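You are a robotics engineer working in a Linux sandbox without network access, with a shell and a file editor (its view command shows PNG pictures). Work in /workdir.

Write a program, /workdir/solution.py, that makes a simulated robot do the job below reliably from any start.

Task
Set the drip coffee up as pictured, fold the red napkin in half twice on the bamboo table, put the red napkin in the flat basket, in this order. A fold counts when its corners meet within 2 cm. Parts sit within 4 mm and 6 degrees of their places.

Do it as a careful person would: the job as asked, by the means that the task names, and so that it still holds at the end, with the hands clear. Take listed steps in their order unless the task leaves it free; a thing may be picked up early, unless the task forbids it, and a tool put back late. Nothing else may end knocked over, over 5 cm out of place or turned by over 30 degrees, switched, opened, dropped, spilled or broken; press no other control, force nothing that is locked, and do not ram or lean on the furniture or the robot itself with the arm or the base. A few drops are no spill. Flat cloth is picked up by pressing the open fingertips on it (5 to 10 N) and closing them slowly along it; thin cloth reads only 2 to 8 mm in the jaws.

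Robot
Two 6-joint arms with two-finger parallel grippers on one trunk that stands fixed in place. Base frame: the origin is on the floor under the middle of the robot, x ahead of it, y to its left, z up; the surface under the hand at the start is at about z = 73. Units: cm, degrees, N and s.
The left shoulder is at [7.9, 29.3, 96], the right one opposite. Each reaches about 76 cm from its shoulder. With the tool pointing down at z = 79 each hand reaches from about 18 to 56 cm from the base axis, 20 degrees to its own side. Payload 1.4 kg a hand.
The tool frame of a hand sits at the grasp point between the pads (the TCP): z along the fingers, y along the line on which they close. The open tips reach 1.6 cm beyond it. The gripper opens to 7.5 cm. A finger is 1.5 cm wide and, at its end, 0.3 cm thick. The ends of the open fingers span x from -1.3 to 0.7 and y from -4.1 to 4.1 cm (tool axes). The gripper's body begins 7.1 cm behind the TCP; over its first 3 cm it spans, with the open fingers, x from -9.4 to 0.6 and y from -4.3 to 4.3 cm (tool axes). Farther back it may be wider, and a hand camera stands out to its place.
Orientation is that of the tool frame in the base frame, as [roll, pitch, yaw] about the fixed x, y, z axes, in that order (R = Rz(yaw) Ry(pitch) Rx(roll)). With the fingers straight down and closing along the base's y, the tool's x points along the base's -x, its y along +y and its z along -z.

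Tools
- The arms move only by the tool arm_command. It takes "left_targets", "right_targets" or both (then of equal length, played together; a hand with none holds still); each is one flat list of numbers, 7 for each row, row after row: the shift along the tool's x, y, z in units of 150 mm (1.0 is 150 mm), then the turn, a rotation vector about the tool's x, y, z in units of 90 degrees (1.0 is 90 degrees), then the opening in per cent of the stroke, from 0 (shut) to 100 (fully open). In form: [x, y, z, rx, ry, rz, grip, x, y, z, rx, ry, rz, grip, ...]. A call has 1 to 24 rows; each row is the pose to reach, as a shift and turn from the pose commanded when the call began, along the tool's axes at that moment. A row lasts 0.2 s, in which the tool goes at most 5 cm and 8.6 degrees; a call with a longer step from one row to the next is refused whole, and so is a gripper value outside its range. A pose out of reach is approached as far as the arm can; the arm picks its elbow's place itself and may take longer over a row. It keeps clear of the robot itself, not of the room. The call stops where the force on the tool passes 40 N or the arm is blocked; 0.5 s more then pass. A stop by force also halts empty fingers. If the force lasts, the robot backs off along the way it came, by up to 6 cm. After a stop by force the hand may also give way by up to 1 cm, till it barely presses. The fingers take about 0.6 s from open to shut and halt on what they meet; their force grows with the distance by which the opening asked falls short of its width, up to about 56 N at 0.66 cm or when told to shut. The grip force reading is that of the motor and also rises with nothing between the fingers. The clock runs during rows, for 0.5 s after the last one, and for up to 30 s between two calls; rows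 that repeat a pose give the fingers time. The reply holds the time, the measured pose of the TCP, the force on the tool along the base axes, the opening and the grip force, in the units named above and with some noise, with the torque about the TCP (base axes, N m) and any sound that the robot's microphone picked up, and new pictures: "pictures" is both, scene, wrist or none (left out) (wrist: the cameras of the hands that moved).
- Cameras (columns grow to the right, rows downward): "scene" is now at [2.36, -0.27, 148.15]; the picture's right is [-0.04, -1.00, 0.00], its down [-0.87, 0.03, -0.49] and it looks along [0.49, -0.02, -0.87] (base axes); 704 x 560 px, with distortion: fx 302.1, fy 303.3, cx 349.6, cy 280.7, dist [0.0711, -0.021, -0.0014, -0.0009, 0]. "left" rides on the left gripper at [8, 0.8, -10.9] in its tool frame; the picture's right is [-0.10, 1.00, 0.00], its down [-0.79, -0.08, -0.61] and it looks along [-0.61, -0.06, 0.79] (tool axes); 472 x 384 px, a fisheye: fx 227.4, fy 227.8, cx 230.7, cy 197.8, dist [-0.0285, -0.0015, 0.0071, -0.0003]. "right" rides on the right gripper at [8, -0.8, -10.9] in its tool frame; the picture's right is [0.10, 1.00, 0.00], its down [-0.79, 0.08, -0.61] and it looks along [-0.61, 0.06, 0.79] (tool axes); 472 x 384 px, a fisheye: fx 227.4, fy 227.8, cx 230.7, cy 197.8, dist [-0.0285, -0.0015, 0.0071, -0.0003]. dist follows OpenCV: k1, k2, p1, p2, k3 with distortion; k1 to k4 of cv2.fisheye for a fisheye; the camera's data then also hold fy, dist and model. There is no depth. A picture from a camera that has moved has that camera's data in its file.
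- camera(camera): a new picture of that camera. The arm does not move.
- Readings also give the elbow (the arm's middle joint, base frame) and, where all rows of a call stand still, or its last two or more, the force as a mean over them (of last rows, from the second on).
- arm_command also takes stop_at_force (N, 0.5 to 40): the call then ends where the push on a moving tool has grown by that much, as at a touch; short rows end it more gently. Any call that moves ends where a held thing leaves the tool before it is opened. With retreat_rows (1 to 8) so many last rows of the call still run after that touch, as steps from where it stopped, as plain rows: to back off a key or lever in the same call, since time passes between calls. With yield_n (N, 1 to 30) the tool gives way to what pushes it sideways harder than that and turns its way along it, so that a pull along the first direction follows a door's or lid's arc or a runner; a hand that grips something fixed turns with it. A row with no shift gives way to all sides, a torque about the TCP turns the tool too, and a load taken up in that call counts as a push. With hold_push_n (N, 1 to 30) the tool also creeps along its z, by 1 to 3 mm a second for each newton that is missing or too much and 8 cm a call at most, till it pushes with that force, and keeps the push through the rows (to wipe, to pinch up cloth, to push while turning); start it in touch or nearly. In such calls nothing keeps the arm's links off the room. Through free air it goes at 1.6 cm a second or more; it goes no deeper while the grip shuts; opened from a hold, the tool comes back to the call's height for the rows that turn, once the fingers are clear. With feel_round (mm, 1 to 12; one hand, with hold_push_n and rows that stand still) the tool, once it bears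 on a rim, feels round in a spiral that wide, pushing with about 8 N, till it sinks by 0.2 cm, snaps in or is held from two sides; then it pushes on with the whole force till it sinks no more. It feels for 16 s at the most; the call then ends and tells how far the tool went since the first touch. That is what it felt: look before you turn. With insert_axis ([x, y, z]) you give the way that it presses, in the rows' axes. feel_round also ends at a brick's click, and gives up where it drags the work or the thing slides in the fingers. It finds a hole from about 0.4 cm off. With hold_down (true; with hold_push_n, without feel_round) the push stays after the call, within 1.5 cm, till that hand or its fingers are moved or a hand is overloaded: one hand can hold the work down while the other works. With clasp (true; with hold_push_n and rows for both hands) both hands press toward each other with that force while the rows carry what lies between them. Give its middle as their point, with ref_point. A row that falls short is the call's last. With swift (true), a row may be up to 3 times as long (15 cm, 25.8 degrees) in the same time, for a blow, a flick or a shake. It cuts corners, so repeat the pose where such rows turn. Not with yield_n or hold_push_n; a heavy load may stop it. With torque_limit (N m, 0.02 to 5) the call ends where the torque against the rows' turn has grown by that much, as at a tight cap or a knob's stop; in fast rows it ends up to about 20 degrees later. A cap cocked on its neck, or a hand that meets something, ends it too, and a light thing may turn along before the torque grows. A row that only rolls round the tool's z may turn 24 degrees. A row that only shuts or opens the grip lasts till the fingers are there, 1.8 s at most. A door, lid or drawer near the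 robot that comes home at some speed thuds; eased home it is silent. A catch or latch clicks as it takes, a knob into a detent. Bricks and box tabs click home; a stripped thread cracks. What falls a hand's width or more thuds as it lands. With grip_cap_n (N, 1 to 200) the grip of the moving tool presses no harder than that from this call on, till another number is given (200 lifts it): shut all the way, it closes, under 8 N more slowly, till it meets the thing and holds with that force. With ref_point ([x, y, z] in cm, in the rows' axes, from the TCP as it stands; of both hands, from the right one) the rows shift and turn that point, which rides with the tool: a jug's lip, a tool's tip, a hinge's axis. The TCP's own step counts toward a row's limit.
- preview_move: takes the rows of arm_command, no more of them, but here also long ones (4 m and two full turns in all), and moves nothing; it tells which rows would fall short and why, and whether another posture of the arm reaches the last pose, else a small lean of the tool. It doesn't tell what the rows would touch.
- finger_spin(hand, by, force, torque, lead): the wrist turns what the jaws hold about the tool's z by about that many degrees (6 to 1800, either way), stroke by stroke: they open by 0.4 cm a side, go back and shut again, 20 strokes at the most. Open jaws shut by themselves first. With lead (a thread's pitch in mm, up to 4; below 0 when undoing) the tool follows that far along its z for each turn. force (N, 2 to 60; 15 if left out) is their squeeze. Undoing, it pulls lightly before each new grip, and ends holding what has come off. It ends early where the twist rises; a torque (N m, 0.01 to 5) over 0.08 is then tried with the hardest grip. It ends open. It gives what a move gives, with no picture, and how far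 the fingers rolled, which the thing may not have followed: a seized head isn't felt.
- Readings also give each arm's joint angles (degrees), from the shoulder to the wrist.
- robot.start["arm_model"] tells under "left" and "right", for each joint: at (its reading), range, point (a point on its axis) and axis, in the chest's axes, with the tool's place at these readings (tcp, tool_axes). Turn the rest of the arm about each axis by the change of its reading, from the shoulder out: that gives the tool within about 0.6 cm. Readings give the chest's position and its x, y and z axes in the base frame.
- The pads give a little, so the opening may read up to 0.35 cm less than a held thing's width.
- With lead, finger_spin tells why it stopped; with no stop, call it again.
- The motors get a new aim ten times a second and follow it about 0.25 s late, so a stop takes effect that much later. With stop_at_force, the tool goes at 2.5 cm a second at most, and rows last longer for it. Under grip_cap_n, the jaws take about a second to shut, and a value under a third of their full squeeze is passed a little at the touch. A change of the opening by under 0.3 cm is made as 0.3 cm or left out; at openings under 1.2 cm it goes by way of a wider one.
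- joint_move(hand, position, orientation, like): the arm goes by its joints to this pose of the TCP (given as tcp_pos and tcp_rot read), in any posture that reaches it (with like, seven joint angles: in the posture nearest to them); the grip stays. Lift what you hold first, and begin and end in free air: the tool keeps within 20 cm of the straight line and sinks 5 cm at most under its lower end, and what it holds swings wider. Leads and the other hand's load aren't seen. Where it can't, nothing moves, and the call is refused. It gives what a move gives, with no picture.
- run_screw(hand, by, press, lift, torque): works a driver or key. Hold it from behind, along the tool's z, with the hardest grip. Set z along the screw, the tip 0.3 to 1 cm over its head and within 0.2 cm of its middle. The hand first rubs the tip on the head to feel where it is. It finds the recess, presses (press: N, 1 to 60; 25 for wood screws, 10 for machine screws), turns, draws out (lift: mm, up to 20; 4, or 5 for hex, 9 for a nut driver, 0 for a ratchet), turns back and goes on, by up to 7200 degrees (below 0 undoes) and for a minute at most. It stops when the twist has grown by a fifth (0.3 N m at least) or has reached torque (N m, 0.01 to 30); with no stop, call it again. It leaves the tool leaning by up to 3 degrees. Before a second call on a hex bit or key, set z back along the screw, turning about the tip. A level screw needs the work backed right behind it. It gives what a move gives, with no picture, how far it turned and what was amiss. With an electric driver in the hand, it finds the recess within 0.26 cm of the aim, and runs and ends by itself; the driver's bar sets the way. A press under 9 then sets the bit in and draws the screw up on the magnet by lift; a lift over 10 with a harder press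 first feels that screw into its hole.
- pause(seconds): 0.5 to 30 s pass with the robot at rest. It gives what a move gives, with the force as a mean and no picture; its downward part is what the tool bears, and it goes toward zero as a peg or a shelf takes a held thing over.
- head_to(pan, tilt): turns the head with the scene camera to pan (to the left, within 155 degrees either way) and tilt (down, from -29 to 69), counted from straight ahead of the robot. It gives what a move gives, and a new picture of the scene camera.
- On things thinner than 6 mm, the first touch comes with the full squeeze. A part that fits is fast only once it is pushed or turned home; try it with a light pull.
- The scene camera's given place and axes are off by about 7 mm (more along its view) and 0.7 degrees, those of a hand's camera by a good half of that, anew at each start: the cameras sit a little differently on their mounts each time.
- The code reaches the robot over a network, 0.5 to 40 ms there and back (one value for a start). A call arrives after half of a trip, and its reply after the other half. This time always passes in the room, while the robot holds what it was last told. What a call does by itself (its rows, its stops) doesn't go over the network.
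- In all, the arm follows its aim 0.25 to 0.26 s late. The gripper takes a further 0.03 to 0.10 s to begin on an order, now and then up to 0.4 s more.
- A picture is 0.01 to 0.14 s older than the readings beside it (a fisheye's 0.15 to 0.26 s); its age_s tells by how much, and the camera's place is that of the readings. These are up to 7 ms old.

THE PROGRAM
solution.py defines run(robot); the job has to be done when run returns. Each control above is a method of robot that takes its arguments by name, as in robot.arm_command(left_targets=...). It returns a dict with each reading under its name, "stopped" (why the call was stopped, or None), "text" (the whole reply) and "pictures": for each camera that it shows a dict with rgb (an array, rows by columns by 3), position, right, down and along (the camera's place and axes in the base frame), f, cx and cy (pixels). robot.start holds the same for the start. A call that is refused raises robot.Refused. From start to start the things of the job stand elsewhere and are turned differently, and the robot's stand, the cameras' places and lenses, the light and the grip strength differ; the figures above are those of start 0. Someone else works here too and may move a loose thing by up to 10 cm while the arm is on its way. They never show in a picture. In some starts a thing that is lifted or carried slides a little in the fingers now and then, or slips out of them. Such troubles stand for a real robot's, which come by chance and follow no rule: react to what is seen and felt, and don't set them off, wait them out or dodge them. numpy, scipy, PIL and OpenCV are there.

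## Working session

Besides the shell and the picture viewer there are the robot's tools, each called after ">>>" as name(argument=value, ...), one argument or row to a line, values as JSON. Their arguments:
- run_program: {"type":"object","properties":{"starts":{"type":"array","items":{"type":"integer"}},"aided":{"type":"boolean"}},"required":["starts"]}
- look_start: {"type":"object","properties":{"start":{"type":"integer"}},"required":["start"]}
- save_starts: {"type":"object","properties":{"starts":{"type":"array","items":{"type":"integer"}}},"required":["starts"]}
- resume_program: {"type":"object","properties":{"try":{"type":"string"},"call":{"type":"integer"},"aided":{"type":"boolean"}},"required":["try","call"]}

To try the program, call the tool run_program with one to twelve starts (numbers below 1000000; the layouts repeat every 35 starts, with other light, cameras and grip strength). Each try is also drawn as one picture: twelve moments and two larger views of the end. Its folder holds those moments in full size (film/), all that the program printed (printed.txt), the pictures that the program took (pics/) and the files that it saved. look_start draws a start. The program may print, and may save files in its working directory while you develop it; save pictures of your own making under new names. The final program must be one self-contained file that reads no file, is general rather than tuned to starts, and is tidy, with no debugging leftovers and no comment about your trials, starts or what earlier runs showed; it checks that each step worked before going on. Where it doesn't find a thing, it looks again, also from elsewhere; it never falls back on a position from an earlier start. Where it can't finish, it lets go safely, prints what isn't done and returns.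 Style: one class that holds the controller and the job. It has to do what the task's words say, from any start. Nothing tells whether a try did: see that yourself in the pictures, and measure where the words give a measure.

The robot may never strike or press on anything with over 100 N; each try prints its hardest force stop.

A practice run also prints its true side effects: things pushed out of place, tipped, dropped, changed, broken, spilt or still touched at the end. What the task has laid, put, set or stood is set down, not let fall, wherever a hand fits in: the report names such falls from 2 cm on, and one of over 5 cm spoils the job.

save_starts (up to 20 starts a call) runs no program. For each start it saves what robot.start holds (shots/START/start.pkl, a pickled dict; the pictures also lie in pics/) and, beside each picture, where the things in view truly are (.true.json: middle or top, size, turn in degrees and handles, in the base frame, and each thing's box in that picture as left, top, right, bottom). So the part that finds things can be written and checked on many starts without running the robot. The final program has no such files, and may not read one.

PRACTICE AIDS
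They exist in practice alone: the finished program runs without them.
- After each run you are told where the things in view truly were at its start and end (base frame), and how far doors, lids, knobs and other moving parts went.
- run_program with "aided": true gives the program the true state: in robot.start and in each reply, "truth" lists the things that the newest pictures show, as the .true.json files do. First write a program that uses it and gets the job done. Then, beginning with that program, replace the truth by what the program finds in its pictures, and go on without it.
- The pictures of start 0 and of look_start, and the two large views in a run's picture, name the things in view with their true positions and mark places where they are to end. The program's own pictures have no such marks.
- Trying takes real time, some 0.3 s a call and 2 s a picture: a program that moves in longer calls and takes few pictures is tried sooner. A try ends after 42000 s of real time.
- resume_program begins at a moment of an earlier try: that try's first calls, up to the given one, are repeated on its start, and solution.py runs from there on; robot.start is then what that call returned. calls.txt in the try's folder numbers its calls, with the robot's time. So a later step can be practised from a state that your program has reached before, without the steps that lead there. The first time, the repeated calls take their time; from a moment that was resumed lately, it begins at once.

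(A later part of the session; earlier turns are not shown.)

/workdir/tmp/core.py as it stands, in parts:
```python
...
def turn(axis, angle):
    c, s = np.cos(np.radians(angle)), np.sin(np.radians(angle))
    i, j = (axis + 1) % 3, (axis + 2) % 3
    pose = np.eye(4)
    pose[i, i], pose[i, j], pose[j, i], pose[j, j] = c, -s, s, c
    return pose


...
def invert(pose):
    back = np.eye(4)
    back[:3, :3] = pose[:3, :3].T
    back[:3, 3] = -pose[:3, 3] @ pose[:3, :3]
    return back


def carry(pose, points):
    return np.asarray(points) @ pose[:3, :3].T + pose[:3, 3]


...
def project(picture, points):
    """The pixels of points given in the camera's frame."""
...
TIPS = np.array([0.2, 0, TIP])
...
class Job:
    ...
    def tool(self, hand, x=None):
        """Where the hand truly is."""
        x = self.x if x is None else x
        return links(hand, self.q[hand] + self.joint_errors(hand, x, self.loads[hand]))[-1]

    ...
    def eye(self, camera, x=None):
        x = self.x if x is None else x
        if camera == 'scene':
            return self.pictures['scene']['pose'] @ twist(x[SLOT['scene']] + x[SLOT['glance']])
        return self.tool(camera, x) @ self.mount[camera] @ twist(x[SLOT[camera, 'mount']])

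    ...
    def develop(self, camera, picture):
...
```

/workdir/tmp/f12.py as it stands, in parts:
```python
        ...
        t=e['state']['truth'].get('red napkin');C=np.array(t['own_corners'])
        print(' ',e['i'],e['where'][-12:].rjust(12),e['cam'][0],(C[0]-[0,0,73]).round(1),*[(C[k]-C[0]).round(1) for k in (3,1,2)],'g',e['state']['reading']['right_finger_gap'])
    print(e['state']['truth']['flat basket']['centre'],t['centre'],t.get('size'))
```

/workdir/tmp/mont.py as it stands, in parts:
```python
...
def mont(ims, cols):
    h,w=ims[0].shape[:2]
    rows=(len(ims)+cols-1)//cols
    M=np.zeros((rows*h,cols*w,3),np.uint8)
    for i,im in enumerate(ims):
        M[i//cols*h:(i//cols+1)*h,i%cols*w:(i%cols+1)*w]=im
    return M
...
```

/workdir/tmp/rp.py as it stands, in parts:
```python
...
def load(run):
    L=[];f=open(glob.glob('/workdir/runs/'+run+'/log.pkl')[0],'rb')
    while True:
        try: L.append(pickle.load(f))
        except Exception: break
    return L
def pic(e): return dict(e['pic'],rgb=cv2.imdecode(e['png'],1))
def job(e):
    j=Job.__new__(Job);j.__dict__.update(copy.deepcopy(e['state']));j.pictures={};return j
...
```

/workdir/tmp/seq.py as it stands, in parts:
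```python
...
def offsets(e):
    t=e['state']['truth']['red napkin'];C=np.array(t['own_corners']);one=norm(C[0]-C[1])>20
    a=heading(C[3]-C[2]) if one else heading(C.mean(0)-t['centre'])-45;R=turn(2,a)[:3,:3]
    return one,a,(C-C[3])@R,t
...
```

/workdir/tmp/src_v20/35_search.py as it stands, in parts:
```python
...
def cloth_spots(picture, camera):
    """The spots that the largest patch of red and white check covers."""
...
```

```bash
cd /workdir; cat tmp/dbg.py; cat tmp/seq.py; cat tmp/f26.py; ls runs/048_start1053 | head; ls runs/048_start1053/pics | wc -l
```

```text
# ======== DEBUG WRAPPER (development only)
import pickle, time, sys, traceback, copy
np.set_printoptions(precision=2, suppress=True, linewidth=220)
NM = {'server': 'coffee server', 'basket': 'flat basket', 'phin': 'phin cup', 'tea': 'small tea cup', 'pot': 'milk pot', 'lid': 'phin lid', 'press': 'phin press', 'tumbler': 'small tumbler'}
_fit = fit_edges
SHARES = []
def fit_edges(*a):
    r = _fit(*a); SHARES.append(r[1]); return r
class Dbg(Job):
    def __init__(s, robot):
        s.f = open('out.txt', 'w'); s.pk = open('log.pkl', 'wb'); s.truth = {}; s.n = 0; s.nobs = 0; s.t0 = time.time()
        Job.__init__(s, robot); s.take_truth(robot.start)
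    def P(s, *a): print(*a, file=s.f, flush=True)
    def take_truth(s, r):
        for t in r.get('truth') or []: s.truth[t['name']] = t
    def where(s): return '>'.join(f.name for f in traceback.extract_stack() if f.name in Job.__dict__ and f.name not in ('run', 'note', 'play', 'glide', 'attempt', 'place', 'step', 'observe', 'go', 'fold', 'stow', 'glance'))[-60:]
    def state(s): return copy.deepcopy({k: v for k, v in s.__dict__.items() if k not in ('robot', 'f', 'pk', 'pictures', 'reading')} | {'reading': {k: v for k, v in s.reading.items() if k not in ('pictures', 'text')}})
    def note(s, r):
        s.n += 1; s.take_truth(r); Job.note(s, r)
    def play(s, rows, look=False, **o):
        try: return Job.play(s, rows, look, **o)
        finally: s.report(rows)
    def report(s, rows):
        r = s.reading
        for h in rows:
            s.P('#%d t%.0f w%.0f' % (s.n, r['clock'], time.time() - s.t0), s.where(), h[0], len(rows[h]), s.tool(h)[:3, 3], 'lag', (s.read(h) - s.aim[h])[:3, 3], 'F', r[h + '_force'], 'gap', r[h + '_finger_gap'], r[h + '_finger_force'], (r['stopped'] or ''.join(str(v) for k, v in r.items() if 'out of reach' in k))[:90])
    def see(s, c, name):
        k = len(SHARES); r = Job.see(s, c, name)
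        if SHARES[k:]: s.line += ' %s%s%s' % (name[:3], {True: ':', False: '!', None: '?'}[r], '/'.join('%d' % (100 * v) for v in SHARES[k:]))
        return r
    def observe(s, c, p):
        pickle.dump(dict(i=s.nobs, n=s.n, where=s.where(), cam=c, pic={k: v for k, v in p.items() if k != 'rgb'}, png=cv2.imencode('.png', p['rgb'])[1], state=s.state()), s.pk); s.pk.flush()
        s.line = ''; r = Job.observe(s, c, p); extra = ''
        for name in STACKING:
            if name in s.anchor and name not in s.placed and all(n in s.anchor for n in supports(name)):
                d = s.pose(name)[:3, 3] - seat(name, s.poses())[:3, 3]; extra = ' | %s off %s tilt %.1f' % (name, d, s.off_seat(name)[2])
                sup = STACKING[name][0]
                if NM[name] in s.truth and NM[sup] in s.truth:
                    def mid(n): return carry(s.pose(n), [0, 0, {'server': .95}.get(n) or max(b[2] for b in BODIES[n]) / 2])
                    extra += ' ERR %s ttilt %s' % (mid(name) - mid(sup) - np.subtract(s.truth[NM[name]]['centre'], s.truth[NM[sup]]['centre']), s.truth[NM[name]].get('tilt'))
                break
        s.P('  obs%d' % s.nobs, c[0], s.line, extra); s.nobs += 1
        return r
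def run(robot):
    j = Dbg(robot); import builtins
    def pr(*a, **k):
        if 'file' not in k: j.P('>>', *a)
        else: builtins.print(*a, **k)
    globals()['print'] = pr
    try: j.run()
    except (Exception, KeyboardInterrupt):
        j.P(traceback.format_exc()); print(traceback.format_exc()[-100:])
    j.P('END', j.n, time.process_time())
# seq.py RUN [tags]: napkin offsets (relative to corner 3, packet frame) at the end of each phase
from rp import *
def phases(L):
    S=[];last=''
    for e in L:
        t=e['state']['truth'].get('red napkin');w=e['where']
        if not t or t['lies_open']>.9: continue
        if 'survey' in w: tag={'first_fold':'F1','second_fold':'F2','square_up':'SQ','swivel':'SW','draw_into_basket':'END'}.get(last)
        else:
            last=next((n for n in('first_fold','second_fold','square_up','swivel','draw_into_basket') if n in w),last);tag=None
            if last=='second_fold': tag='opn'+e['cam'][0] if w.endswith('open_toward') else 'pre' if w.endswith('smooth>touch') else 'pin'+e['cam'][0] if w.endswith('pinch>rise') else None
            elif last=='square_up': tag='sqp' if w.endswith('pinch>rise') else 'sqo' if w.endswith('square_up>rise') or w.endswith('open_toward') else None
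            elif last=='draw_into_basket': tag='cap' if w.endswith('pinch>rise') else 'cal' if w.endswith('basket>lead') else None
        if not tag: continue
        if S and S[-1][0]==tag: S.pop()
        S.append((tag,e))
    return S
def offsets(e):
    t=e['state']['truth']['red napkin'];C=np.array(t['own_corners']);one=norm(C[0]-C[1])>20
    a=heading(C[3]-C[2]) if one else heading(C.mean(0)-t['centre'])-45;R=turn(2,a)[:3,:3]
    return one,a,(C-C[3])@R,t
if __name__=='__main__':
  for d in sorted(glob.glob('/workdir/runs/'+sys.argv[1]+'*')):
    L=load(d.split('/')[-1]);o=open(d+'/out.txt').read();k=d.split('start')[-1];print(k,o.split('\n')[0][:70],[l[3:50] for l in o.split('\n') if l[:2]=='>>'][:8])
    for tag,e in phases(L):
        if len(sys.argv)>2 and tag not in sys.argv[2:]: continue
        one,a,C,t=offsets(e);f=lambda v:'%4.1f,%4.1f,%4.1f'%tuple(v)
        if one: print('   %-4s#%d a%3.0f 0-3 %s | 1-2 %s'%(tag,e['i'],a,f(C[0]),f(C[1]-C[2])))
        else: print('   %-4s#%d a%3.0f c0 %s | c1 %s | c2 %s MAX %.1f xy %.1f'%(tag,e['i'],a,f(C[0]),f(C[1]),f(C[2]),norm(C[:,None]-C,axis=2).max(),norm(C[:,None,:2]-C[:,:2],axis=2).max()))
# f26.py run_start idx...: pictures
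from seq import *
ims=[]
for k in sys.argv[1:]:
    r,ii=k.split(':');L=load(r.replace('_','_start'))
    for i in ii.split(','):
        e=[e for e in L if e['i']==int(i)][0];im=pic(e)['rgb'][...,::-1].copy();im=cv2.resize(im,(472,384));cv2.putText(im,'%s:%d %s'%(r[4:],e['i'],e['where'][-14:]),(3,14),0,.5,(0,255,255),2);ims.append(im)
cv2.imwrite('a.png',mont(ims,3))
calls.txt
coffee.pkl
film
film.png
log.pkl
out.txt
pics
printed.txt
solution.py
336
```

```bash
cd /workdir; cp -r src tmp/src_v21; for k in 1061 1070; do echo == $k; awk '/first_fold/{f=1} f&&/flatten/{exit} f' runs/048_start$k/out.txt | grep -vE 'level|obs[0-9]|pinch>(press|rise|nudge|travel)' | cut -c1-170 | tail -42; done
```

```text
== 1061
#137 t303 w1306 first_fold>lead r 25 [ 38.66   9.93 104.09] lag [-0.02  0.76 -0.06] F [0.8, 0.0, 0.4] gap 0.16 34.4 
    NAP 101 l [61.  26.4 29.9] [31.3 20.9 29.8] [31.  20.8  2.3] [59.6 27.3  2.8] 0.08
    NAP 102 r [61.  26.4 29.9] [31.3 20.9 29.8] [31.  20.8  2.3] [59.6 27.3  2.8] 0.08
#139 t311 w1413 first_fold>lead l 28 [ 57.82  26.57 103.91] lag [-0.84 -0.32 -0.18] F [-2.8, -0.2, 0.4] gap 0.2 21.2 
#139 t311 w1413 first_fold>lead r 28 [ 32.57  20.52 104.45] lag [ 0.66 -0.04  0.15] F [0.1, -0.2, -0.1] gap 0.16 34.1 
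    NAP 103 l [64.3  8.2 10.5] [34.6  2.8 11. ] [32.1 19.8  0.1] [58.7 21.4  0.1] 0.56
    NAP 104 r [64.3  8.2 10.5] [34.6  2.8 11. ] [32.1 19.8  0.1] [58.7 21.4  0.1] 0.56
#141 t319 w1507 first_fold>lead l 28 [61.12  8.04 84.66] lag [-1.   -0.02 -0.52] F [-1.9, 0.3, -0.6] gap 0.2 21.2 
#141 t319 w1507 first_fold>lead r 28 [36.36  3.01 85.46] lag [1.09 0.48 0.18] F [1.7, 0.7, -0.3] gap 0.16 33.2 
    hem l 6 from [61.09 24.63] by [-1.06 -1.81  0.  ]
    hem r 6 from [31.25 19.37] by [2.25 0.54 0.  ]
    NAP 105 l [63.  11.2  6.6] [35.3  8.9  6.6] [32.1 19.7  0.1] [58.8 21.4  0.1] 0.58
    NAP 106 r [63.  11.2  6.6] [35.3  8.9  6.6] [32.1 19.7  0.1] [58.8 21.4  0.1] 0.58
#142 t322 w1546 first_fold>lead l 10 [60.57 12.24 81.65] lag [-0.01 -0.08  0.08] F [-1.5, -0.2, -0.7] gap 0.2 21.4 
#142 t322 w1546 first_fold>lead r 10 [36.8   9.12 81.01] lag [-0.02 -0.05  0.25] F [0.1, -1.3, 0.1] gap 0.16 33.2 
    hem l 3.0 from [60.03 22.82] by [0.99 1.12 0.  ]
    hem r 3.0 from [33.5 19.9] by [-0.14 -0.21  0.  ]
    NAP 107 l [62.7 15.7  3.1] [34.5 13.7  3.5] [32.1 19.8  0.1] [58.8 21.4  0.2] 0.52
    NAP 108 r [62.7 15.7  3.1] [34.5 13.7  3.5] [32.1 19.8  0.1] [58.8 21.4  0.2] 0.52
#143 t325 w1590 first_fold>lead l 9 [60.11 16.71 78.04] lag [ 0.07 -0.28  0.31] F [0.6, -0.1, 0.2] gap 0.2 21.0 
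#143 t325 w1590 first_fold>lead r 9 [35.87 14.1  78.08] lag [0.1  0.05 0.27] F [0.2, -0.1, 0.3] gap 0.16 33.8 
    hem l 1.5 from [61.02 23.94] by [ 1.23 -0.12  0.  ]
    hem r 1.5 from [33.36 19.7 ] by [-0.14  0.23  0.  ]
    NAP 109 l [63.4 18.6  1.5] [34.1 16.7  2.3] [32.  19.8  0.1] [59.  21.4  0.1] 0.5
    NAP 110 r [63.4 18.6  1.5] [34.1 16.7  2.3] [32.  19.8  0.1] [59.  21.4  0.1] 0.5
#144 t328 w1628 first_fold>lead l 7 [60.53 19.8  76.17] lag [-0.06 -0.1  -0.26] F [1.0, 0.2, 0.3] gap 0.2 21.1 
#144 t328 w1628 first_fold>lead r 7 [35.5  17.16 76.89] lag [ 0.14 -0.05  0.32] F [-1.7, 0.0, 1.3] gap 0.16 33.5 
#145 t329 w1641 first_fold>lead l 1 [60.42 19.78 76.18] lag [-0.19 -0.09 -0.31] F [1.2, -0.1, -0.5] gap 0.2 21.6 
#145 t329 w1641 first_fold>lead r 1 [35.5  17.23 76.87] lag [0.21 0.02 0.31] F [0.7, 0.9, 0.8] gap 0.16 33.8 
#146 t330 w1651 first_fold>align>nudge l 1 [60.6  19.91 76.42] lag [-0.18 -0.04 -0.38] F [1.0, -0.6, -0.7] gap 0.2 21.4 
#147 t330 w1661 first_fold>align>nudge r 1 [35.4  17.24 76.72] lag [0.3  0.09 0.44] F [-0.4, -0.4, 0.2] gap 0.16 33.6 
    NAP 111 l [63.  20.5  0.1] [34.  18.5  0.3] [32.  19.8  0.1] [59.2 21.2  0.1] 0.5
    NAP 112 r [63.  20.5  0.1] [34.  18.5  0.3] [32.  19.8  0.1] [59.2 21.2  0.1] 0.5
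#148 t332 w1678 first_fold>open_toward l 5 [60.48 20.91 76.39] lag [-0.11  0.07 -0.4 ] F [1.2, -0.3, -0.8] gap 3.01 0.1 
#148 t332 w1678 first_fold>open_toward r 5 [35.14 18.   76.41] lag [ 0.2  -0.03  0.16] F [-0.1, -1.2, -0.7] gap 3.02 0.1 
    NAP 113 l [63.  20.5  0.1] [34.  18.5  0.3] [32.  19.8  0.1] [59.2 21.2  0.1] 0.5
    NAP 114 r [63.  20.5  0.1] [34.  18.5  0.3] [32.  19.8  0.1] [59.2 21.2  0.1] 0.5
#149 t334 w1688 first_fold>retire>rise l 9 [59.02 21.06 82.23] lag [-0.06  0.07 -0.56] F [1.3, 0.1, -0.7] gap 3.01 0.0 
#149 t334 w1688 first_fold>retire>rise r 9 [34.09 17.55 81.47] lag [ 0.09 -0.07 -0.6 ] F [-0.2, 0.8, 0.3] gap 3.02 0.1 
#150 t337 w1695 first_fold>retire>lead r 9 [34.84  0.84 91.38] lag [ 0.07 -0.01 -0.29] F [1.1, 1.3, -0.2] gap 3.02 0.0 
#151 t342 w1710 first_fold>park>travel r 22 [ 22.11 -40.77 100.09] lag [0.09 0.23 0.09] F [0.4, 0.4, 0.2] gap 3.02 0.1 
    NAP 115 l [63.  20.5  0.1] [34.  18.5  0.3] [32.  19.8  0.1] [59.2 21.2  0.1] 0.5
== 1070
#206 t503 w1977 first_fold>lead l 24 [ 41.02  34.58 104.22] lag [-0.02 -0.16 -0.08] F [-0.5, -1.1, -0.5] gap 0.16 59.4 
#206 t503 w1977 first_fold>lead r 24 [ 37.08   7.12 103.71] lag [ 0.03  0.21 -0.44] F [0.1, 0.9, -0.6] gap 0.2 35.8 
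    NAP 146 l [60.1 26.2 30.4] [30.4 20.7 30. ] [29.8 21.2  2.4] [59.5 26.4  2.8] 0.07
    NAP 147 r [60.1 26.2 30.4] [30.4 20.7 30. ] [29.8 21.2  2.4] [59.5 26.4  2.8] 0.07
#208 t511 w2073 first_fold>lead l 27 [ 56.64  25.84 103.91] lag [-0.47  0.17 -0.29] F [-0.2, -0.7, 0.4] gap 0.16 58.8 
#208 t511 w2073 first_fold>lead r 27 [ 30.69  19.8  104.68] lag [ 0.34 -0.03  0.09] F [0.1, 0.2, -0.1] gap 0.2 36.2 
    NAP 148 l [63.5  7.  11.2] [33.7  1.9 11. ] [30.9 19.   0.1] [60.9 22.7  0.1] 0.63
    NAP 149 r [63.5  7.  11.2] [33.7  1.9 11. ] [30.9 19.   0.1] [60.9 22.7  0.1] 0.63
#210 t519 w2185 first_fold>lead l 28 [59.77  6.87 85.03] lag [-0.68  0.04 -0.15] F [-1.3, 0.3, 0.0] gap 0.16 58.9 
#210 t519 w2185 first_fold>lead r 28 [33.85  1.63 85.41] lag [0.56 0.54 0.5 ] F [1.2, -0.1, -0.1] gap 0.2 36.3 
    hem l 6 from [59.49 23.63] by [-1.12 -1.97  0.  ]
    hem r 6 from [29.65 18.37] by [0.85 0.14 0.  ]
    NAP 150 l [61.8  9.9  7.2] [34.   8.2  6.6] [30.9 19.   0.1] [60.9 22.7  0.1] 0.65
    NAP 151 r [61.8  9.9  7.2] [34.   8.2  6.6] [30.9 19.   0.1] [60.9 22.7  0.1] 0.65
#211 t522 w2228 first_fold>lead l 10 [58.19  9.53 81.29] lag [-0.04 -0.23  0.23] F [-0.6, 0.9, -0.1] gap 0.16 58.6 
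#211 t522 w2228 first_fold>lead r 10 [33.92  7.89 81.1 ] lag [0.06 0.03 0.07] F [0.1, -0.6, -0.6] gap 0.2 36.1 
    hem l 3.0 from [58.37 21.66] by [0.16 0.12 0.  ]
    hem r 3.0 from [30.5  18.51] by [-0.07  0.15  0.  ]
    NAP 152 l [61.3 15.   3.4] [33.  13.   3.4] [30.9 19.   0.1] [60.9 22.7  0.1] 0.58
    NAP 153 r [61.3 15.   3.4] [33.  13.   3.4] [30.9 19.   0.1] [60.9 22.7  0.1] 0.58
#212 t525 w2268 first_fold>lead l 9 [58.13 14.31 78.62] lag [-0.02 -0.29 -0.21] F [-2.2, 1.1, -0.2] gap 0.16 59.5 
#212 t525 w2268 first_fold>lead r 9 [33.18 12.96 77.8 ] lag [0.22 0.04 0.14] F [0.2, -0.4, -0.4] gap 0.2 35.4 
    hem l 1.5 from [58.53 21.77] by None
    hem r 1.5 from [30.43 18.66] by [-0.04  0.04  0.  ]
    NAP 154 l [60.1 18.1  1.2] [32.5 16.   2.4] [30.8 19.2  0.1] [60.9 22.6  0.1] 0.53
    NAP 155 r [60.1 18.1  1.2] [32.5 16.   2.4] [30.8 19.2  0.1] [60.9 22.6  0.1] 0.53
#213 t528 w2305 first_fold>lead l 7 [56.93 17.47 76.31] lag [-0.06 -0.32 -0.22] F [0.3, -0.5, -0.6] gap 0.16 59.2 
#213 t528 w2305 first_fold>lead r 7 [32.71 15.95 76.78] lag [ 0.26 -0.05  0.24] F [-0.4, -1.8, 0.6] gap 0.2 36.5 
#214 t529 w2322 first_fold>lead l 1 [56.61 17.7  76.43] lag [ 0.02 -0.08 -0.09] F [-1.0, 0.4, 0.3] gap 0.16 59.3 
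#214 t529 w2322 first_fold>lead r 1 [32.67 15.85 76.11] lag [-0.09 -0.2  -0.41] F [1.2, 1.3, -0.9] gap 0.2 35.8 
#215 t530 w2332 first_fold>align>nudge r 1 [32.86 16.   76.72] lag [ 0.   -0.28 -0.24] F [0.4, 1.1, -0.9] gap 0.2 35.7 
    NAP 156 l [60.4 20.8  0.2] [32.1 17.1  0.2] [30.8 19.2  0.1] [60.9 22.6  0.1] 0.56
    NAP 157 r [60.4 20.8  0.2] [32.1 17.1  0.2] [30.8 19.2  0.1] [60.9 22.6  0.1] 0.56
#216 t531 w2354 first_fold>open_toward l 5 [56.32 18.61 76.33] lag [-0.15 -0.05 -0.22] F [-0.2, 0.2, 0.1] gap 3.04 0.1 
#216 t531 w2354 first_fold>open_toward r 5 [32.85 17.07 77.28] lag [ 0.1  -0.04  0.32] F [-0.9, -1.0, 0.4] gap 3.0 0.1 
    NAP 158 l [60.4 20.8  0.2] [32.1 17.1  0.2] [30.8 19.2  0.1] [60.9 22.6  0.1] 0.56
    NAP 159 r [60.4 20.8  0.2] [32.1 17.1  0.2] [30.8 19.2  0.1] [60.9 22.6  0.1] 0.56
#217 t534 w2366 first_fold>retire>rise l 9 [55.14 18.79 81.94] lag [-0.11  0.11 -0.56] F [0.8, 0.1, -0.6] gap 3.04 0.0 
#217 t534 w2366 first_fold>retire>rise r 9 [31.67 16.46 82.44] lag [ 0.08 -0.28 -0.55] F [1.1, 0.5, 0.0] gap 3.0 0.1 
#218 t537 w2375 first_fold>retire>lead r 9 [33.39 -0.34 91.37] lag [-0.02  0.06 -0.25] F [-0.1, 0.3, -0.9] gap 3.0 0.1 
#219 t542 w2391 first_fold>park>travel r 22 [ 21.91 -41.02  99.89] lag [-0.04 -0.04 -0.12] F [0.4, 0.2, 0.3] gap 3.0 0.0 
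    NAP 160 l [60.4 20.8  0.2] [32.1 17.1  0.2] [30.8 19.2  0.1] [60.9 22.6  0.1] 0.56
```

```bash
cd /workdir/tmp; cat rp.py | head -40; grep -n "def cloth_spots" -A32 ../src/35_search.py; cat > f30.py <<'E'
# f30.py run_start:idx,...  wrist pictures with cloth spots and true corners
from seq import *
ims=[]
for k in sys.argv[1:]:
    r,ii=k.split(':');L=load(r.replace('_','_start'))
    for i in ii.split(','):
        e=[e for e in L if e['i']==int(i)][0];j=job(e);c=e['cam'];p=j.develop(c,pic(e));eye=j.eye(c);im=p['rgb'][...,::-1].copy()
        S=cloth_spots(p,eye)
        for u in project(p,carry(invert(eye),S[::3])): cv2.circle(im,tuple(int(v) for v in u),0,(0,255,0),-1)
        for n,u in enumerate(project(p,carry(invert(eye),np.array(e['state']['truth']['red napkin']['own_corners'])))): cv2.circle(im,tuple(int(v) for v in u),3,(255,255,0),1)
        cv2.putText(im,'%s:%d %s'%(r[4:],e['i'],e['where'][-14:]),(3,14),0,.5,(0,255,255),2);ims.append(cv2.resize(im,(472,384)))
cv2.imwrite('a.png',mont(ims,3))
E
```

```text
import pickle,cv2,numpy as np,sys,glob,copy
sys.path.insert(0,'/workdir/tmp')
import core as c
from core import *
from mont import mont
from shapefit import drawfit,NM
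np.set_printoptions(precision=2,suppress=True,linewidth=170)
def load(run):
    L=[];f=open(glob.glob('/workdir/runs/'+run+'/log.pkl')[0],'rb')
    while True:
        try: L.append(pickle.load(f))
        except Exception: break
    return L
def pic(e): return dict(e['pic'],rgb=cv2.imdecode(e['png'],1))
def job(e):
    j=Job.__new__(Job);j.__dict__.update(copy.deepcopy(e['state']));j.pictures={};return j
def show(j,cam,sc=2,names=None):
    p=j.pictures[cam];P={n:j.pose(n) for n in j.anchor}
    return drawfit(p,p['rgb'],j.eye(cam),P,sc,names)
def crop(j,cam,name,im,sc,half=110,z=3):
    u=project(j.pictures[cam],carry(invert(j.eye(cam))@j.pose(name),[0,0,z]))
    x,y=int(u[0]*sc),int(u[1]*sc);h=int(half*sc)
    im=cv2.copyMakeBorder(im,h,h,h,h,0);return im[max(y,0):max(y,0)+2*h,max(x,0):max(x,0)+2*h]
if __name__=='__main__':
    L=load(sys.argv[1]);name=sys.argv[2];ims=[];sc=float(sys.argv[3]);half=int(sys.argv[4])
    for a in sys.argv[5:]:
        raw=a.endswith('r');e=L[int(a.rstrip('r'))];j=job(e);j.observe(e['cam'],pic(e))
        im=show(j,e['cam'],sc,['basket'] if raw else None)
        if raw: im=cv2.resize(pic(e)['rgb'][...,::-1],None,fx=sc,fy=sc,interpolation=cv2.INTER_CUBIC)
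        if name!='all': im=crop(j,e['cam'],name,im,sc,half)
        im=np.ascontiguousarray(im);cv2.putText(im,a,(5,20),0,.7,(0,255,255),2);ims.append(im)
    cv2.imwrite('/workdir/tmp/a.png',mont(ims,max(1,min(len(ims),1400//ims[0].shape[1]))))
67:def cloth_spots(picture, camera):
68-    """The spots that the largest patch of red and white check covers."""
69-    planes, clear = from_above(picture, camera)
70-    light, blue, red = np.moveaxis(planes, 2, 0)
71-    pink = (blue + 0.7 * red > 0.135) & (light + 1.5 * red > 0.35) & clear
72-    check = cv2.blur((pink & (red > 0.08)).astype(np.float32), (11, 11)) > 0.2
73-    mask = pink & (cv2.dilate(check.astype(np.uint8), np.ones((13, 13), np.uint8)) > 0)
74-    count, labels = cv2.connectedComponents(mask.astype(np.uint8))
75-    return GRID[labels == 1 + np.argmax(np.bincount(labels[mask] - 1, minlength=1))] if count > 1 else GRID[:0, 0]
76-
77-
78-def cloth_corners(spots, yaw):
79-    """The corners of a patch, counter-clockwise from the near left as seen along yaw, and its frame."""
80-    (x, y), _, angle = cv2.minAreaRect(spots[:, :2].astype(np.float32))
81-    frame = shift(x, y, TABLE) @ turn(2, yaw + (angle - yaw + 45) % 90 - 45)
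82-    return spots[np.argmax(carry(invert(frame), spots)[:, :2] @ np.sign(CORNERS[:, :2]).T, axis=0)], frame
83-
84-
85-def table_edge(picture, camera, y):
86-    """How far ahead the table begins near y."""
87-    light = np.median(from_above(picture, camera)[0][:, abs(GRID[0, :, 1] - y) < 22, 0], axis=1)[:150]
88-    return GRID[3 + np.argmax((light[6:] - light[:-6]) * light[6:] ** 2), 0, 0]
```

```bash
cd /workdir/tmp; sed -n 1,66p ../src/35_search.py; python3 f30.py 048_1061:103,105,107 048_1070:148,150,152
```

```text
def table_tint(picture):
    planes = picture['planes'][picture['clear'] > 0]
    wood = planes[(planes[:, 0] > 0.8) & (planes[:, 1] < -0.15) & (planes[:, 1] > -0.5)]
    return np.median(wood, axis=0) * [0, 1, 1] if len(wood) > 500 else np.array([0, -0.33, 0.12])


def likeness(picture, pose, name, offsets):
    """How well a thing's colours match, from 0 to 1, for each of many offsets in the camera's frame."""
    angles = np.arange(6) * np.pi / 3
    spots = np.array([[r * np.cos(a), r * np.sin(a), *rest] for r, *rest in COLOURS[name] for a in angles])
    seen = sample(picture['planes'], project(picture, carry(pose, spots[:, :3]) + offsets[:, None]))
    miss = (seen - picture['tint'] - spots[:, 3:]) / [0.17, 0.13 if name == 'tea' else 0.06, 0.04]
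    return np.exp(-(miss ** 2).sum(-1) / 4).mean(1)


def search_table(picture, camera, name):
    """Likely poses of a thing that stands anywhere on the table, the best match first."""
    step = 0.4 if name in BODIES else 0.8
    yaws = {'server': range(0, 180, 9), 'basket': range(0, 90, 9)}.get(name, [0])
    tile = np.array(list(itertools.product(np.arange(-6, 6, step), np.arange(-6, 6, step), [0])))
    seen, finds = invert(camera), []
    for x, y in itertools.product(range(24, 80, 12), range(-60, 42, 12)):
        colour = likeness(picture, seen @ shift(x, y, TABLE), name, tile @ seen[:3, :3].T)
        grid, colour = tile[colour > 0.2], colour[colour > 0.2]
        for yaw in yaws if len(grid) else []:
            pose = shift(x, y, TABLE) @ turn(2, yaw)
            edges = unhidden_edges(name, {name: pose}, camera[:3, 3])
            edges = edges if name in BODIES else edges[edges[:, 9] == STEP]
            score = colour * match(picture, seen @ pose, edges, grid @ seen[:3, :3].T, 3.5 * step)
            for _ in range(2):
                best = np.argmax(score)
                finds.append((score[best], shift(*grid[best]) @ pose))
                score[norm(grid - grid[best], axis=1) < 3] = -1
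    poses = []
    for score, pose in sorted(finds, key=lambda find: -find[0])[:200]:
        if score > 0.05 and all(norm(pose[:3, 3] - other[:3, 3]) > 2.5 for other in poses):
            poses.append(pose)
    return poses[:4] + [pose @ turn(2, 180) for pose in poses[:4] if name == 'server']


def find_on_table(picture, camera, name):
    """The search's poses, fitted and scored, the best first."""
    def edges_at(pose):
        return unhidden_edges(name, {name: camera @ pose}, camera[:3, 3])

    finds, none = [], np.zeros((1, 3))
    for pose in search_table(picture, camera, name):
        pose = fit_edges(picture, invert(camera) @ pose, np.diag([0.4, 0.4, 0.05, 0.3, 0.3, 4]) ** 2, edges_at)[0]
        score = match(picture, pose, edges_at(pose), none) * likeness(picture, pose, name, none)
        finds.append((score[0], camera @ pose))
    return sorted(finds, key=lambda find: -find[0])


# The spots of the table at which pictures are read for cloth and for the table's edge.
PITCH = 0.2
GRID = np.dstack(np.meshgrid(np.arange(12, 85, PITCH), np.arange(-68, 58, PITCH), TABLE + 0.2, indexing='ij'))


def from_above(picture, camera):
    """The picture's planes at the grid's spots, with colours beyond the table's, and where they can be seen."""
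    pixels = project(picture, carry(invert(camera), GRID))
    return sample(picture['planes'], pixels) - picture['tint'], sample(picture['clear'], pixels) > 0.9
```

View /workdir/tmp/a.png

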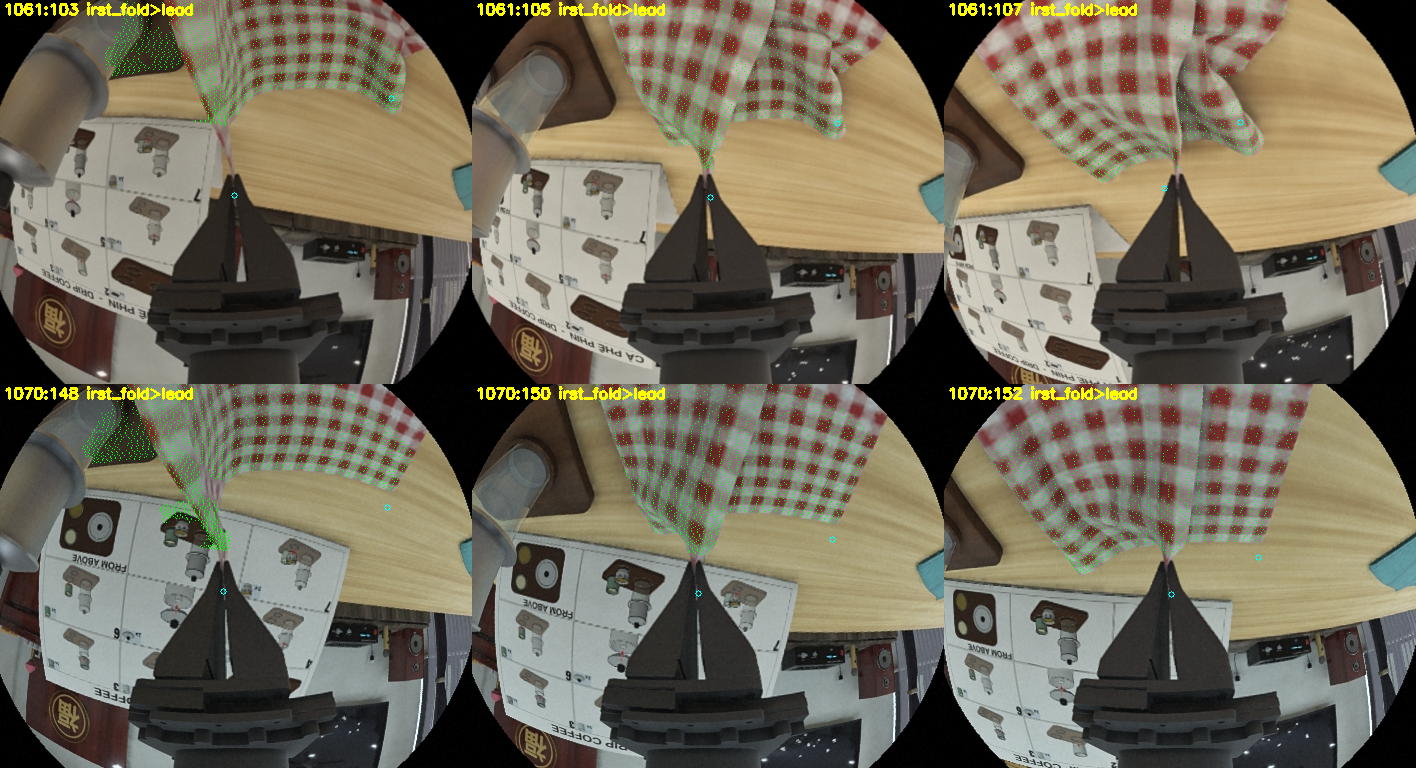

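```bash
cd /workdir/tmp; cat > f31.py <<'E'
from seq import *
for k in sys.argv[1:]:
    L=[e for e in load(k.replace('_','_start')) if 'draw_into' in e['where']];print(k)
    _,a,_,t=offsets(L[0]);C0=np.array(t['own_corners']);R=turn(2,a)[:3,:3]
    for e in L[2:]:
        j=job(e);C=np.array(e['state']['truth']['red napkin']['own_corners']);T=(carry(j.tool('right'),TIPS)-C0[3])@R
        if e['where'].endswith('lead'): break
        print('  %d %-14s gap %.2f tip %s | du(3,0,1,2) %s dv %s'%(e['i'],e['where'][-14:],j.reading['right_finger_gap'],T,((C-C0)@R)[[3,0,1,2],0],((C-C0)@R)[[3,0,1,2],1]))
E
python3 f31.py 048_1051 048_1053 048_1060 048_1063 048_1078 048_846; python3 f26.py 048_1053:155,156,158 048_1060:159,160,162
```

```text
048_1051
  155 o_basket>pinch gap 5.32 tip [-11.75  -7.12   2.72] | du(3,0,1,2) [0. 0. 0. 0.] dv [0. 0. 0. 0.]
  156 ressed>pressed gap 5.30 tip [-11.72  -8.07  -0.13] | du(3,0,1,2) [-0.1  0.   0.   0. ] dv [0. 0. 0. 0.]
  157 o_basket>pinch gap 0.31 tip [-9.22 -9.17 -0.1 ] | du(3,0,1,2) [-0.21 -0.01 -0.44 -0.84] dv [-0.29 -0.2  -0.99 -0.97]
  158 ket>pinch>rise gap 0.29 tip [-9.48 -8.43  0.36] | du(3,0,1,2) [ 0.49  0.59  0.16 -0.14] dv [-0.42 -0.32 -1.01 -1.1 ]
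048_1053
  155 o_basket>pinch gap 5.30 tip [-13.84  -5.45   2.69] | du(3,0,1,2) [0. 0. 0. 0.] dv [0. 0. 0. 0.]
  156 ressed>pressed gap 5.30 tip [-13.79  -6.06  -0.13] | du(3,0,1,2) [0. 0. 0. 0.] dv [0. 0. 0. 0.]
  157 o_basket>pinch gap 0.79 tip [-13.39  -6.24  -0.14] | du(3,0,1,2) [-1.   -1.   -1.01 -2.14] dv [ 0.07 -0.03 -0.13 -0.55]
  158 ket>pinch>rise gap 0.24 tip [-11.91  -6.48   1.01] | du(3,0,1,2) [ 0.03  0.13  0.12 -1.52] dv [ 0.5   0.49  0.29 -0.29]
048_1060
  159 o_basket>pinch gap 5.31 tip [-13.52  -5.47   2.76] | du(3,0,1,2) [0. 0. 0. 0.] dv [0. 0. 0. 0.]
  160 ressed>pressed gap 5.31 tip [-13.55  -6.77  -0.16] | du(3,0,1,2) [0. 0. 0. 0.] dv [0. 0. 0. 0.]
  161 o_basket>pinch gap 1.07 tip [-12.89  -7.06  -0.12] | du(3,0,1,2) [-1.29 -1.29 -1.6  -2.48] dv [0.15 0.15 0.09 0.29]
  162 ket>pinch>rise gap 1.05 tip [-11.73  -7.     0.45] | du(3,0,1,2) [ 0.27  0.27 -0.04 -0.92] dv [0.57 0.57 0.51 0.71]
048_1063
  168 o_basket>pinch gap 5.25 tip [-13.43  -6.64   2.66] | du(3,0,1,2) [0. 0. 0. 0.] dv [0. 0. 0. 0.]
  169 ressed>pressed gap 5.25 tip [-12.91  -8.26  -0.13] | du(3,0,1,2) [ 0.   -0.1  -0.1  -0.01] dv [ 0.    0.01  0.01 -0.1 ]
  170 o_basket>pinch gap 0.94 tip [-12.5   -8.53  -0.12] | du(3,0,1,2) [-0.85 -0.95 -0.96 -1.78] dv [-0.29 -0.28 -0.38 -0.47]
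  171 ket>pinch>rise gap 0.26 tip [-11.01  -8.3    1.23] | du(3,0,1,2) [ 0.52  0.42  0.47 -0.44] dv [ 0.13  0.15 -0.26 -0.24]
048_1078
  252 o_basket>pinch gap 5.28 tip [-13.32  -6.55   2.69] | du(3,0,1,2) [0. 0. 0. 0.] dv [0. 0. 0. 0.]
  253 ressed>pressed gap 5.28 tip [-13.06  -7.84  -0.06] | du(3,0,1,2) [0. 0. 0. 0.] dv [0. 0. 0. 0.]
  254 o_basket>pinch gap 0.28 tip [-10.7   -9.13  -0.08] | du(3,0,1,2) [-0.64 -0.53 -0.77 -3.09] dv [1.39 1.47 1.1  1.08]
  255 ket>pinch>rise gap 0.24 tip [-10.71  -8.34   0.73] | du(3,0,1,2) [ 0.35  0.47  0.21 -1.98] dv [1.27 1.35 0.88 1.15]
048_846
  168 o_basket>pinch gap 5.32 tip [-13.19  -7.76   2.78] | du(3,0,1,2) [0. 0. 0. 0.] dv [0. 0. 0. 0.]
  169 ressed>pressed gap 5.29 tip [-13.26  -8.97  -0.07] | du(3,0,1,2) [0. 0. 0. 0.] dv [0. 0. 0. 0.]
  170 o_basket>pinch gap 1.18 tip [-12.42  -9.29   0.01] | du(3,0,1,2) [-1.   -0.89 -0.9  -0.81] dv [0.06 0.14 0.05 0.03]
  171 ket>pinch>rise gap 1.18 tip [-11.5   -9.23   1.15] | du(3,0,1,2) [-0.07  0.05  0.03  0.11] dv [0.21 0.3  0.2  0.08]
```

View /workdir/tmp/a.png

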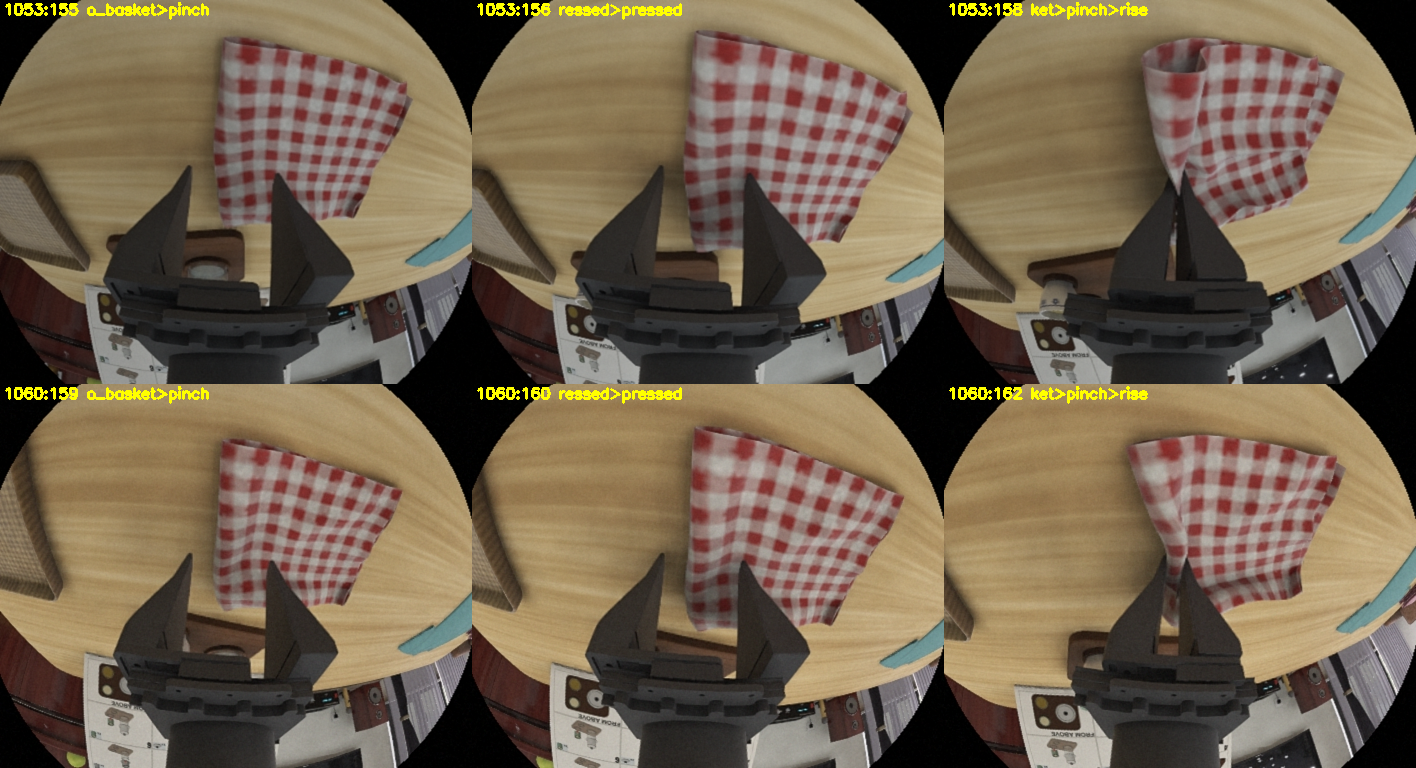

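```bash
cd /workdir/tmp; cat x4.py | cut -c1-260; grep -h -E "^(@ ?(test|T|exp)|EXP|TEST)" ../runs/041_*/out.txt | head -5; grep -o "V=dict.*" ../runs/041_start*/solution.py | head -1 | cut -c1-900; grep -n "def pinch" -A48 src_v15/70_napkin.py | grep -nE "closing|roll|follow|wide|press" | cut -c1-220
```

```text
# carry tests on the free table
def trial(s,kind,hand='left'):
    h=heading(s.corners[2:].sum(0)-s.corners[:2].sum(0));gap=V['gap3'];c=V['deep3']/2**.5;e=gap/2/2**.5
    if kind=='o': F,deep,skew,facing,out=flat_frame(s.corners[3],h-90),(c+e,-c+e),45,1,h+45
    if kind=='c': F,deep,skew,facing,out=flat_frame(s.corners[1],h+90),(c+e,-c+e),45,-1,h-135
    if kind=='s': F,deep,skew,facing,out,gap=flat_frame(s.corners[0],h),(V['deep5'],-V['inset6']),0,-1,h+180,V['deep5']+1.7
    s.P('@ TEST',kind);s.pinch({hand:F},{hand:5},{hand:facing},gap,{hand:deep},4,10,skew)
    p=carry(s.tool(hand),TIPS)*[1,1,0]+[0,0,TABLE];d=turn(2,out)[:3,0];yaw=heading(-s.tool(hand)[:2,0])
    s.lead({hand:(p+2*d+[0,0,3.5],yaw)},{hand:(p+6*d+[0,0,6],yaw)},speed=1.5,look=True)
    s.lead({hand:(p+11*d+[0,0,1.8],yaw)},level=[hand],speed=1.5,look=True)
    s.open_toward([hand],np.zeros(3),4.0);s.rise([hand],7);s.find_napkin(h)
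def push(s,way):
    s.P('@ TEST slide');m=s.corners.mean(0)+3*np.array(way)/norm(way);m[2]=TABLE
    s.travel('left',tips_pose(m+[0,0,10],0,8),gap=0);s.slide({'left':(m,0)},np.array(way,float))
def stow(s):
    for k in V['tests']:
        if k=='L': push(s,[5,8,0])
        elif k=='F': push(s,[8,0,0])
        else: trial(s,k)
Job.stow=stow;Job.trial=trial
V.setdefault('deep5',3.5);V.setdefault('inset6',6)
@ TEST o
@ TEST c
@ TEST slide
@ TEST c
@ TEST o
../runs/041_start805/solution.py:V=dict(aside=17,levels=8,slack=.25,force=8,force2=6,share=.2,follow=.4,margin=3.7,room1=3,near1=27,gap1=5,deep1=3.5,up1=24,way1=((8,6.5),(3,3.2)),hold1=(3.6,3.6),inset1=(1.4,1.2),bias1=(-.4,.35),low1=2,thick=.15,open1=3,fore1=.9,inset5=2.0,up2=13,up3=22,wait2=1.3,lean2=44,out2=0,loose2=.3,gap2=5,deep2=3.3,inset2=(2.0,1.2),far=47,over2=-.4,low2=1.6,way2=((-7,6.5),(-3,2.6)),open2=3,fore2=3.2,behind=6.9,past=.5,gap4=1.3,lift4=.2,follow4=.55,inset4=1.0,lean4=4,deep3=3,gap3=7.4,tests='',coffee=0,cap=840)
38:149-        self.press({hand: way(hand) for hand in frames}, gap, V['share'] * hem, V['force'])
39:150-        self.pressed(frames, held, deep, V['force'])
43:154-            if self.play({hand: [gathering(self.aim[hand], way(hand), gaps[hand], gaps[hand] * share, V['thick'] * (layers - 1) * hem, V['follow'] * hem)
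```

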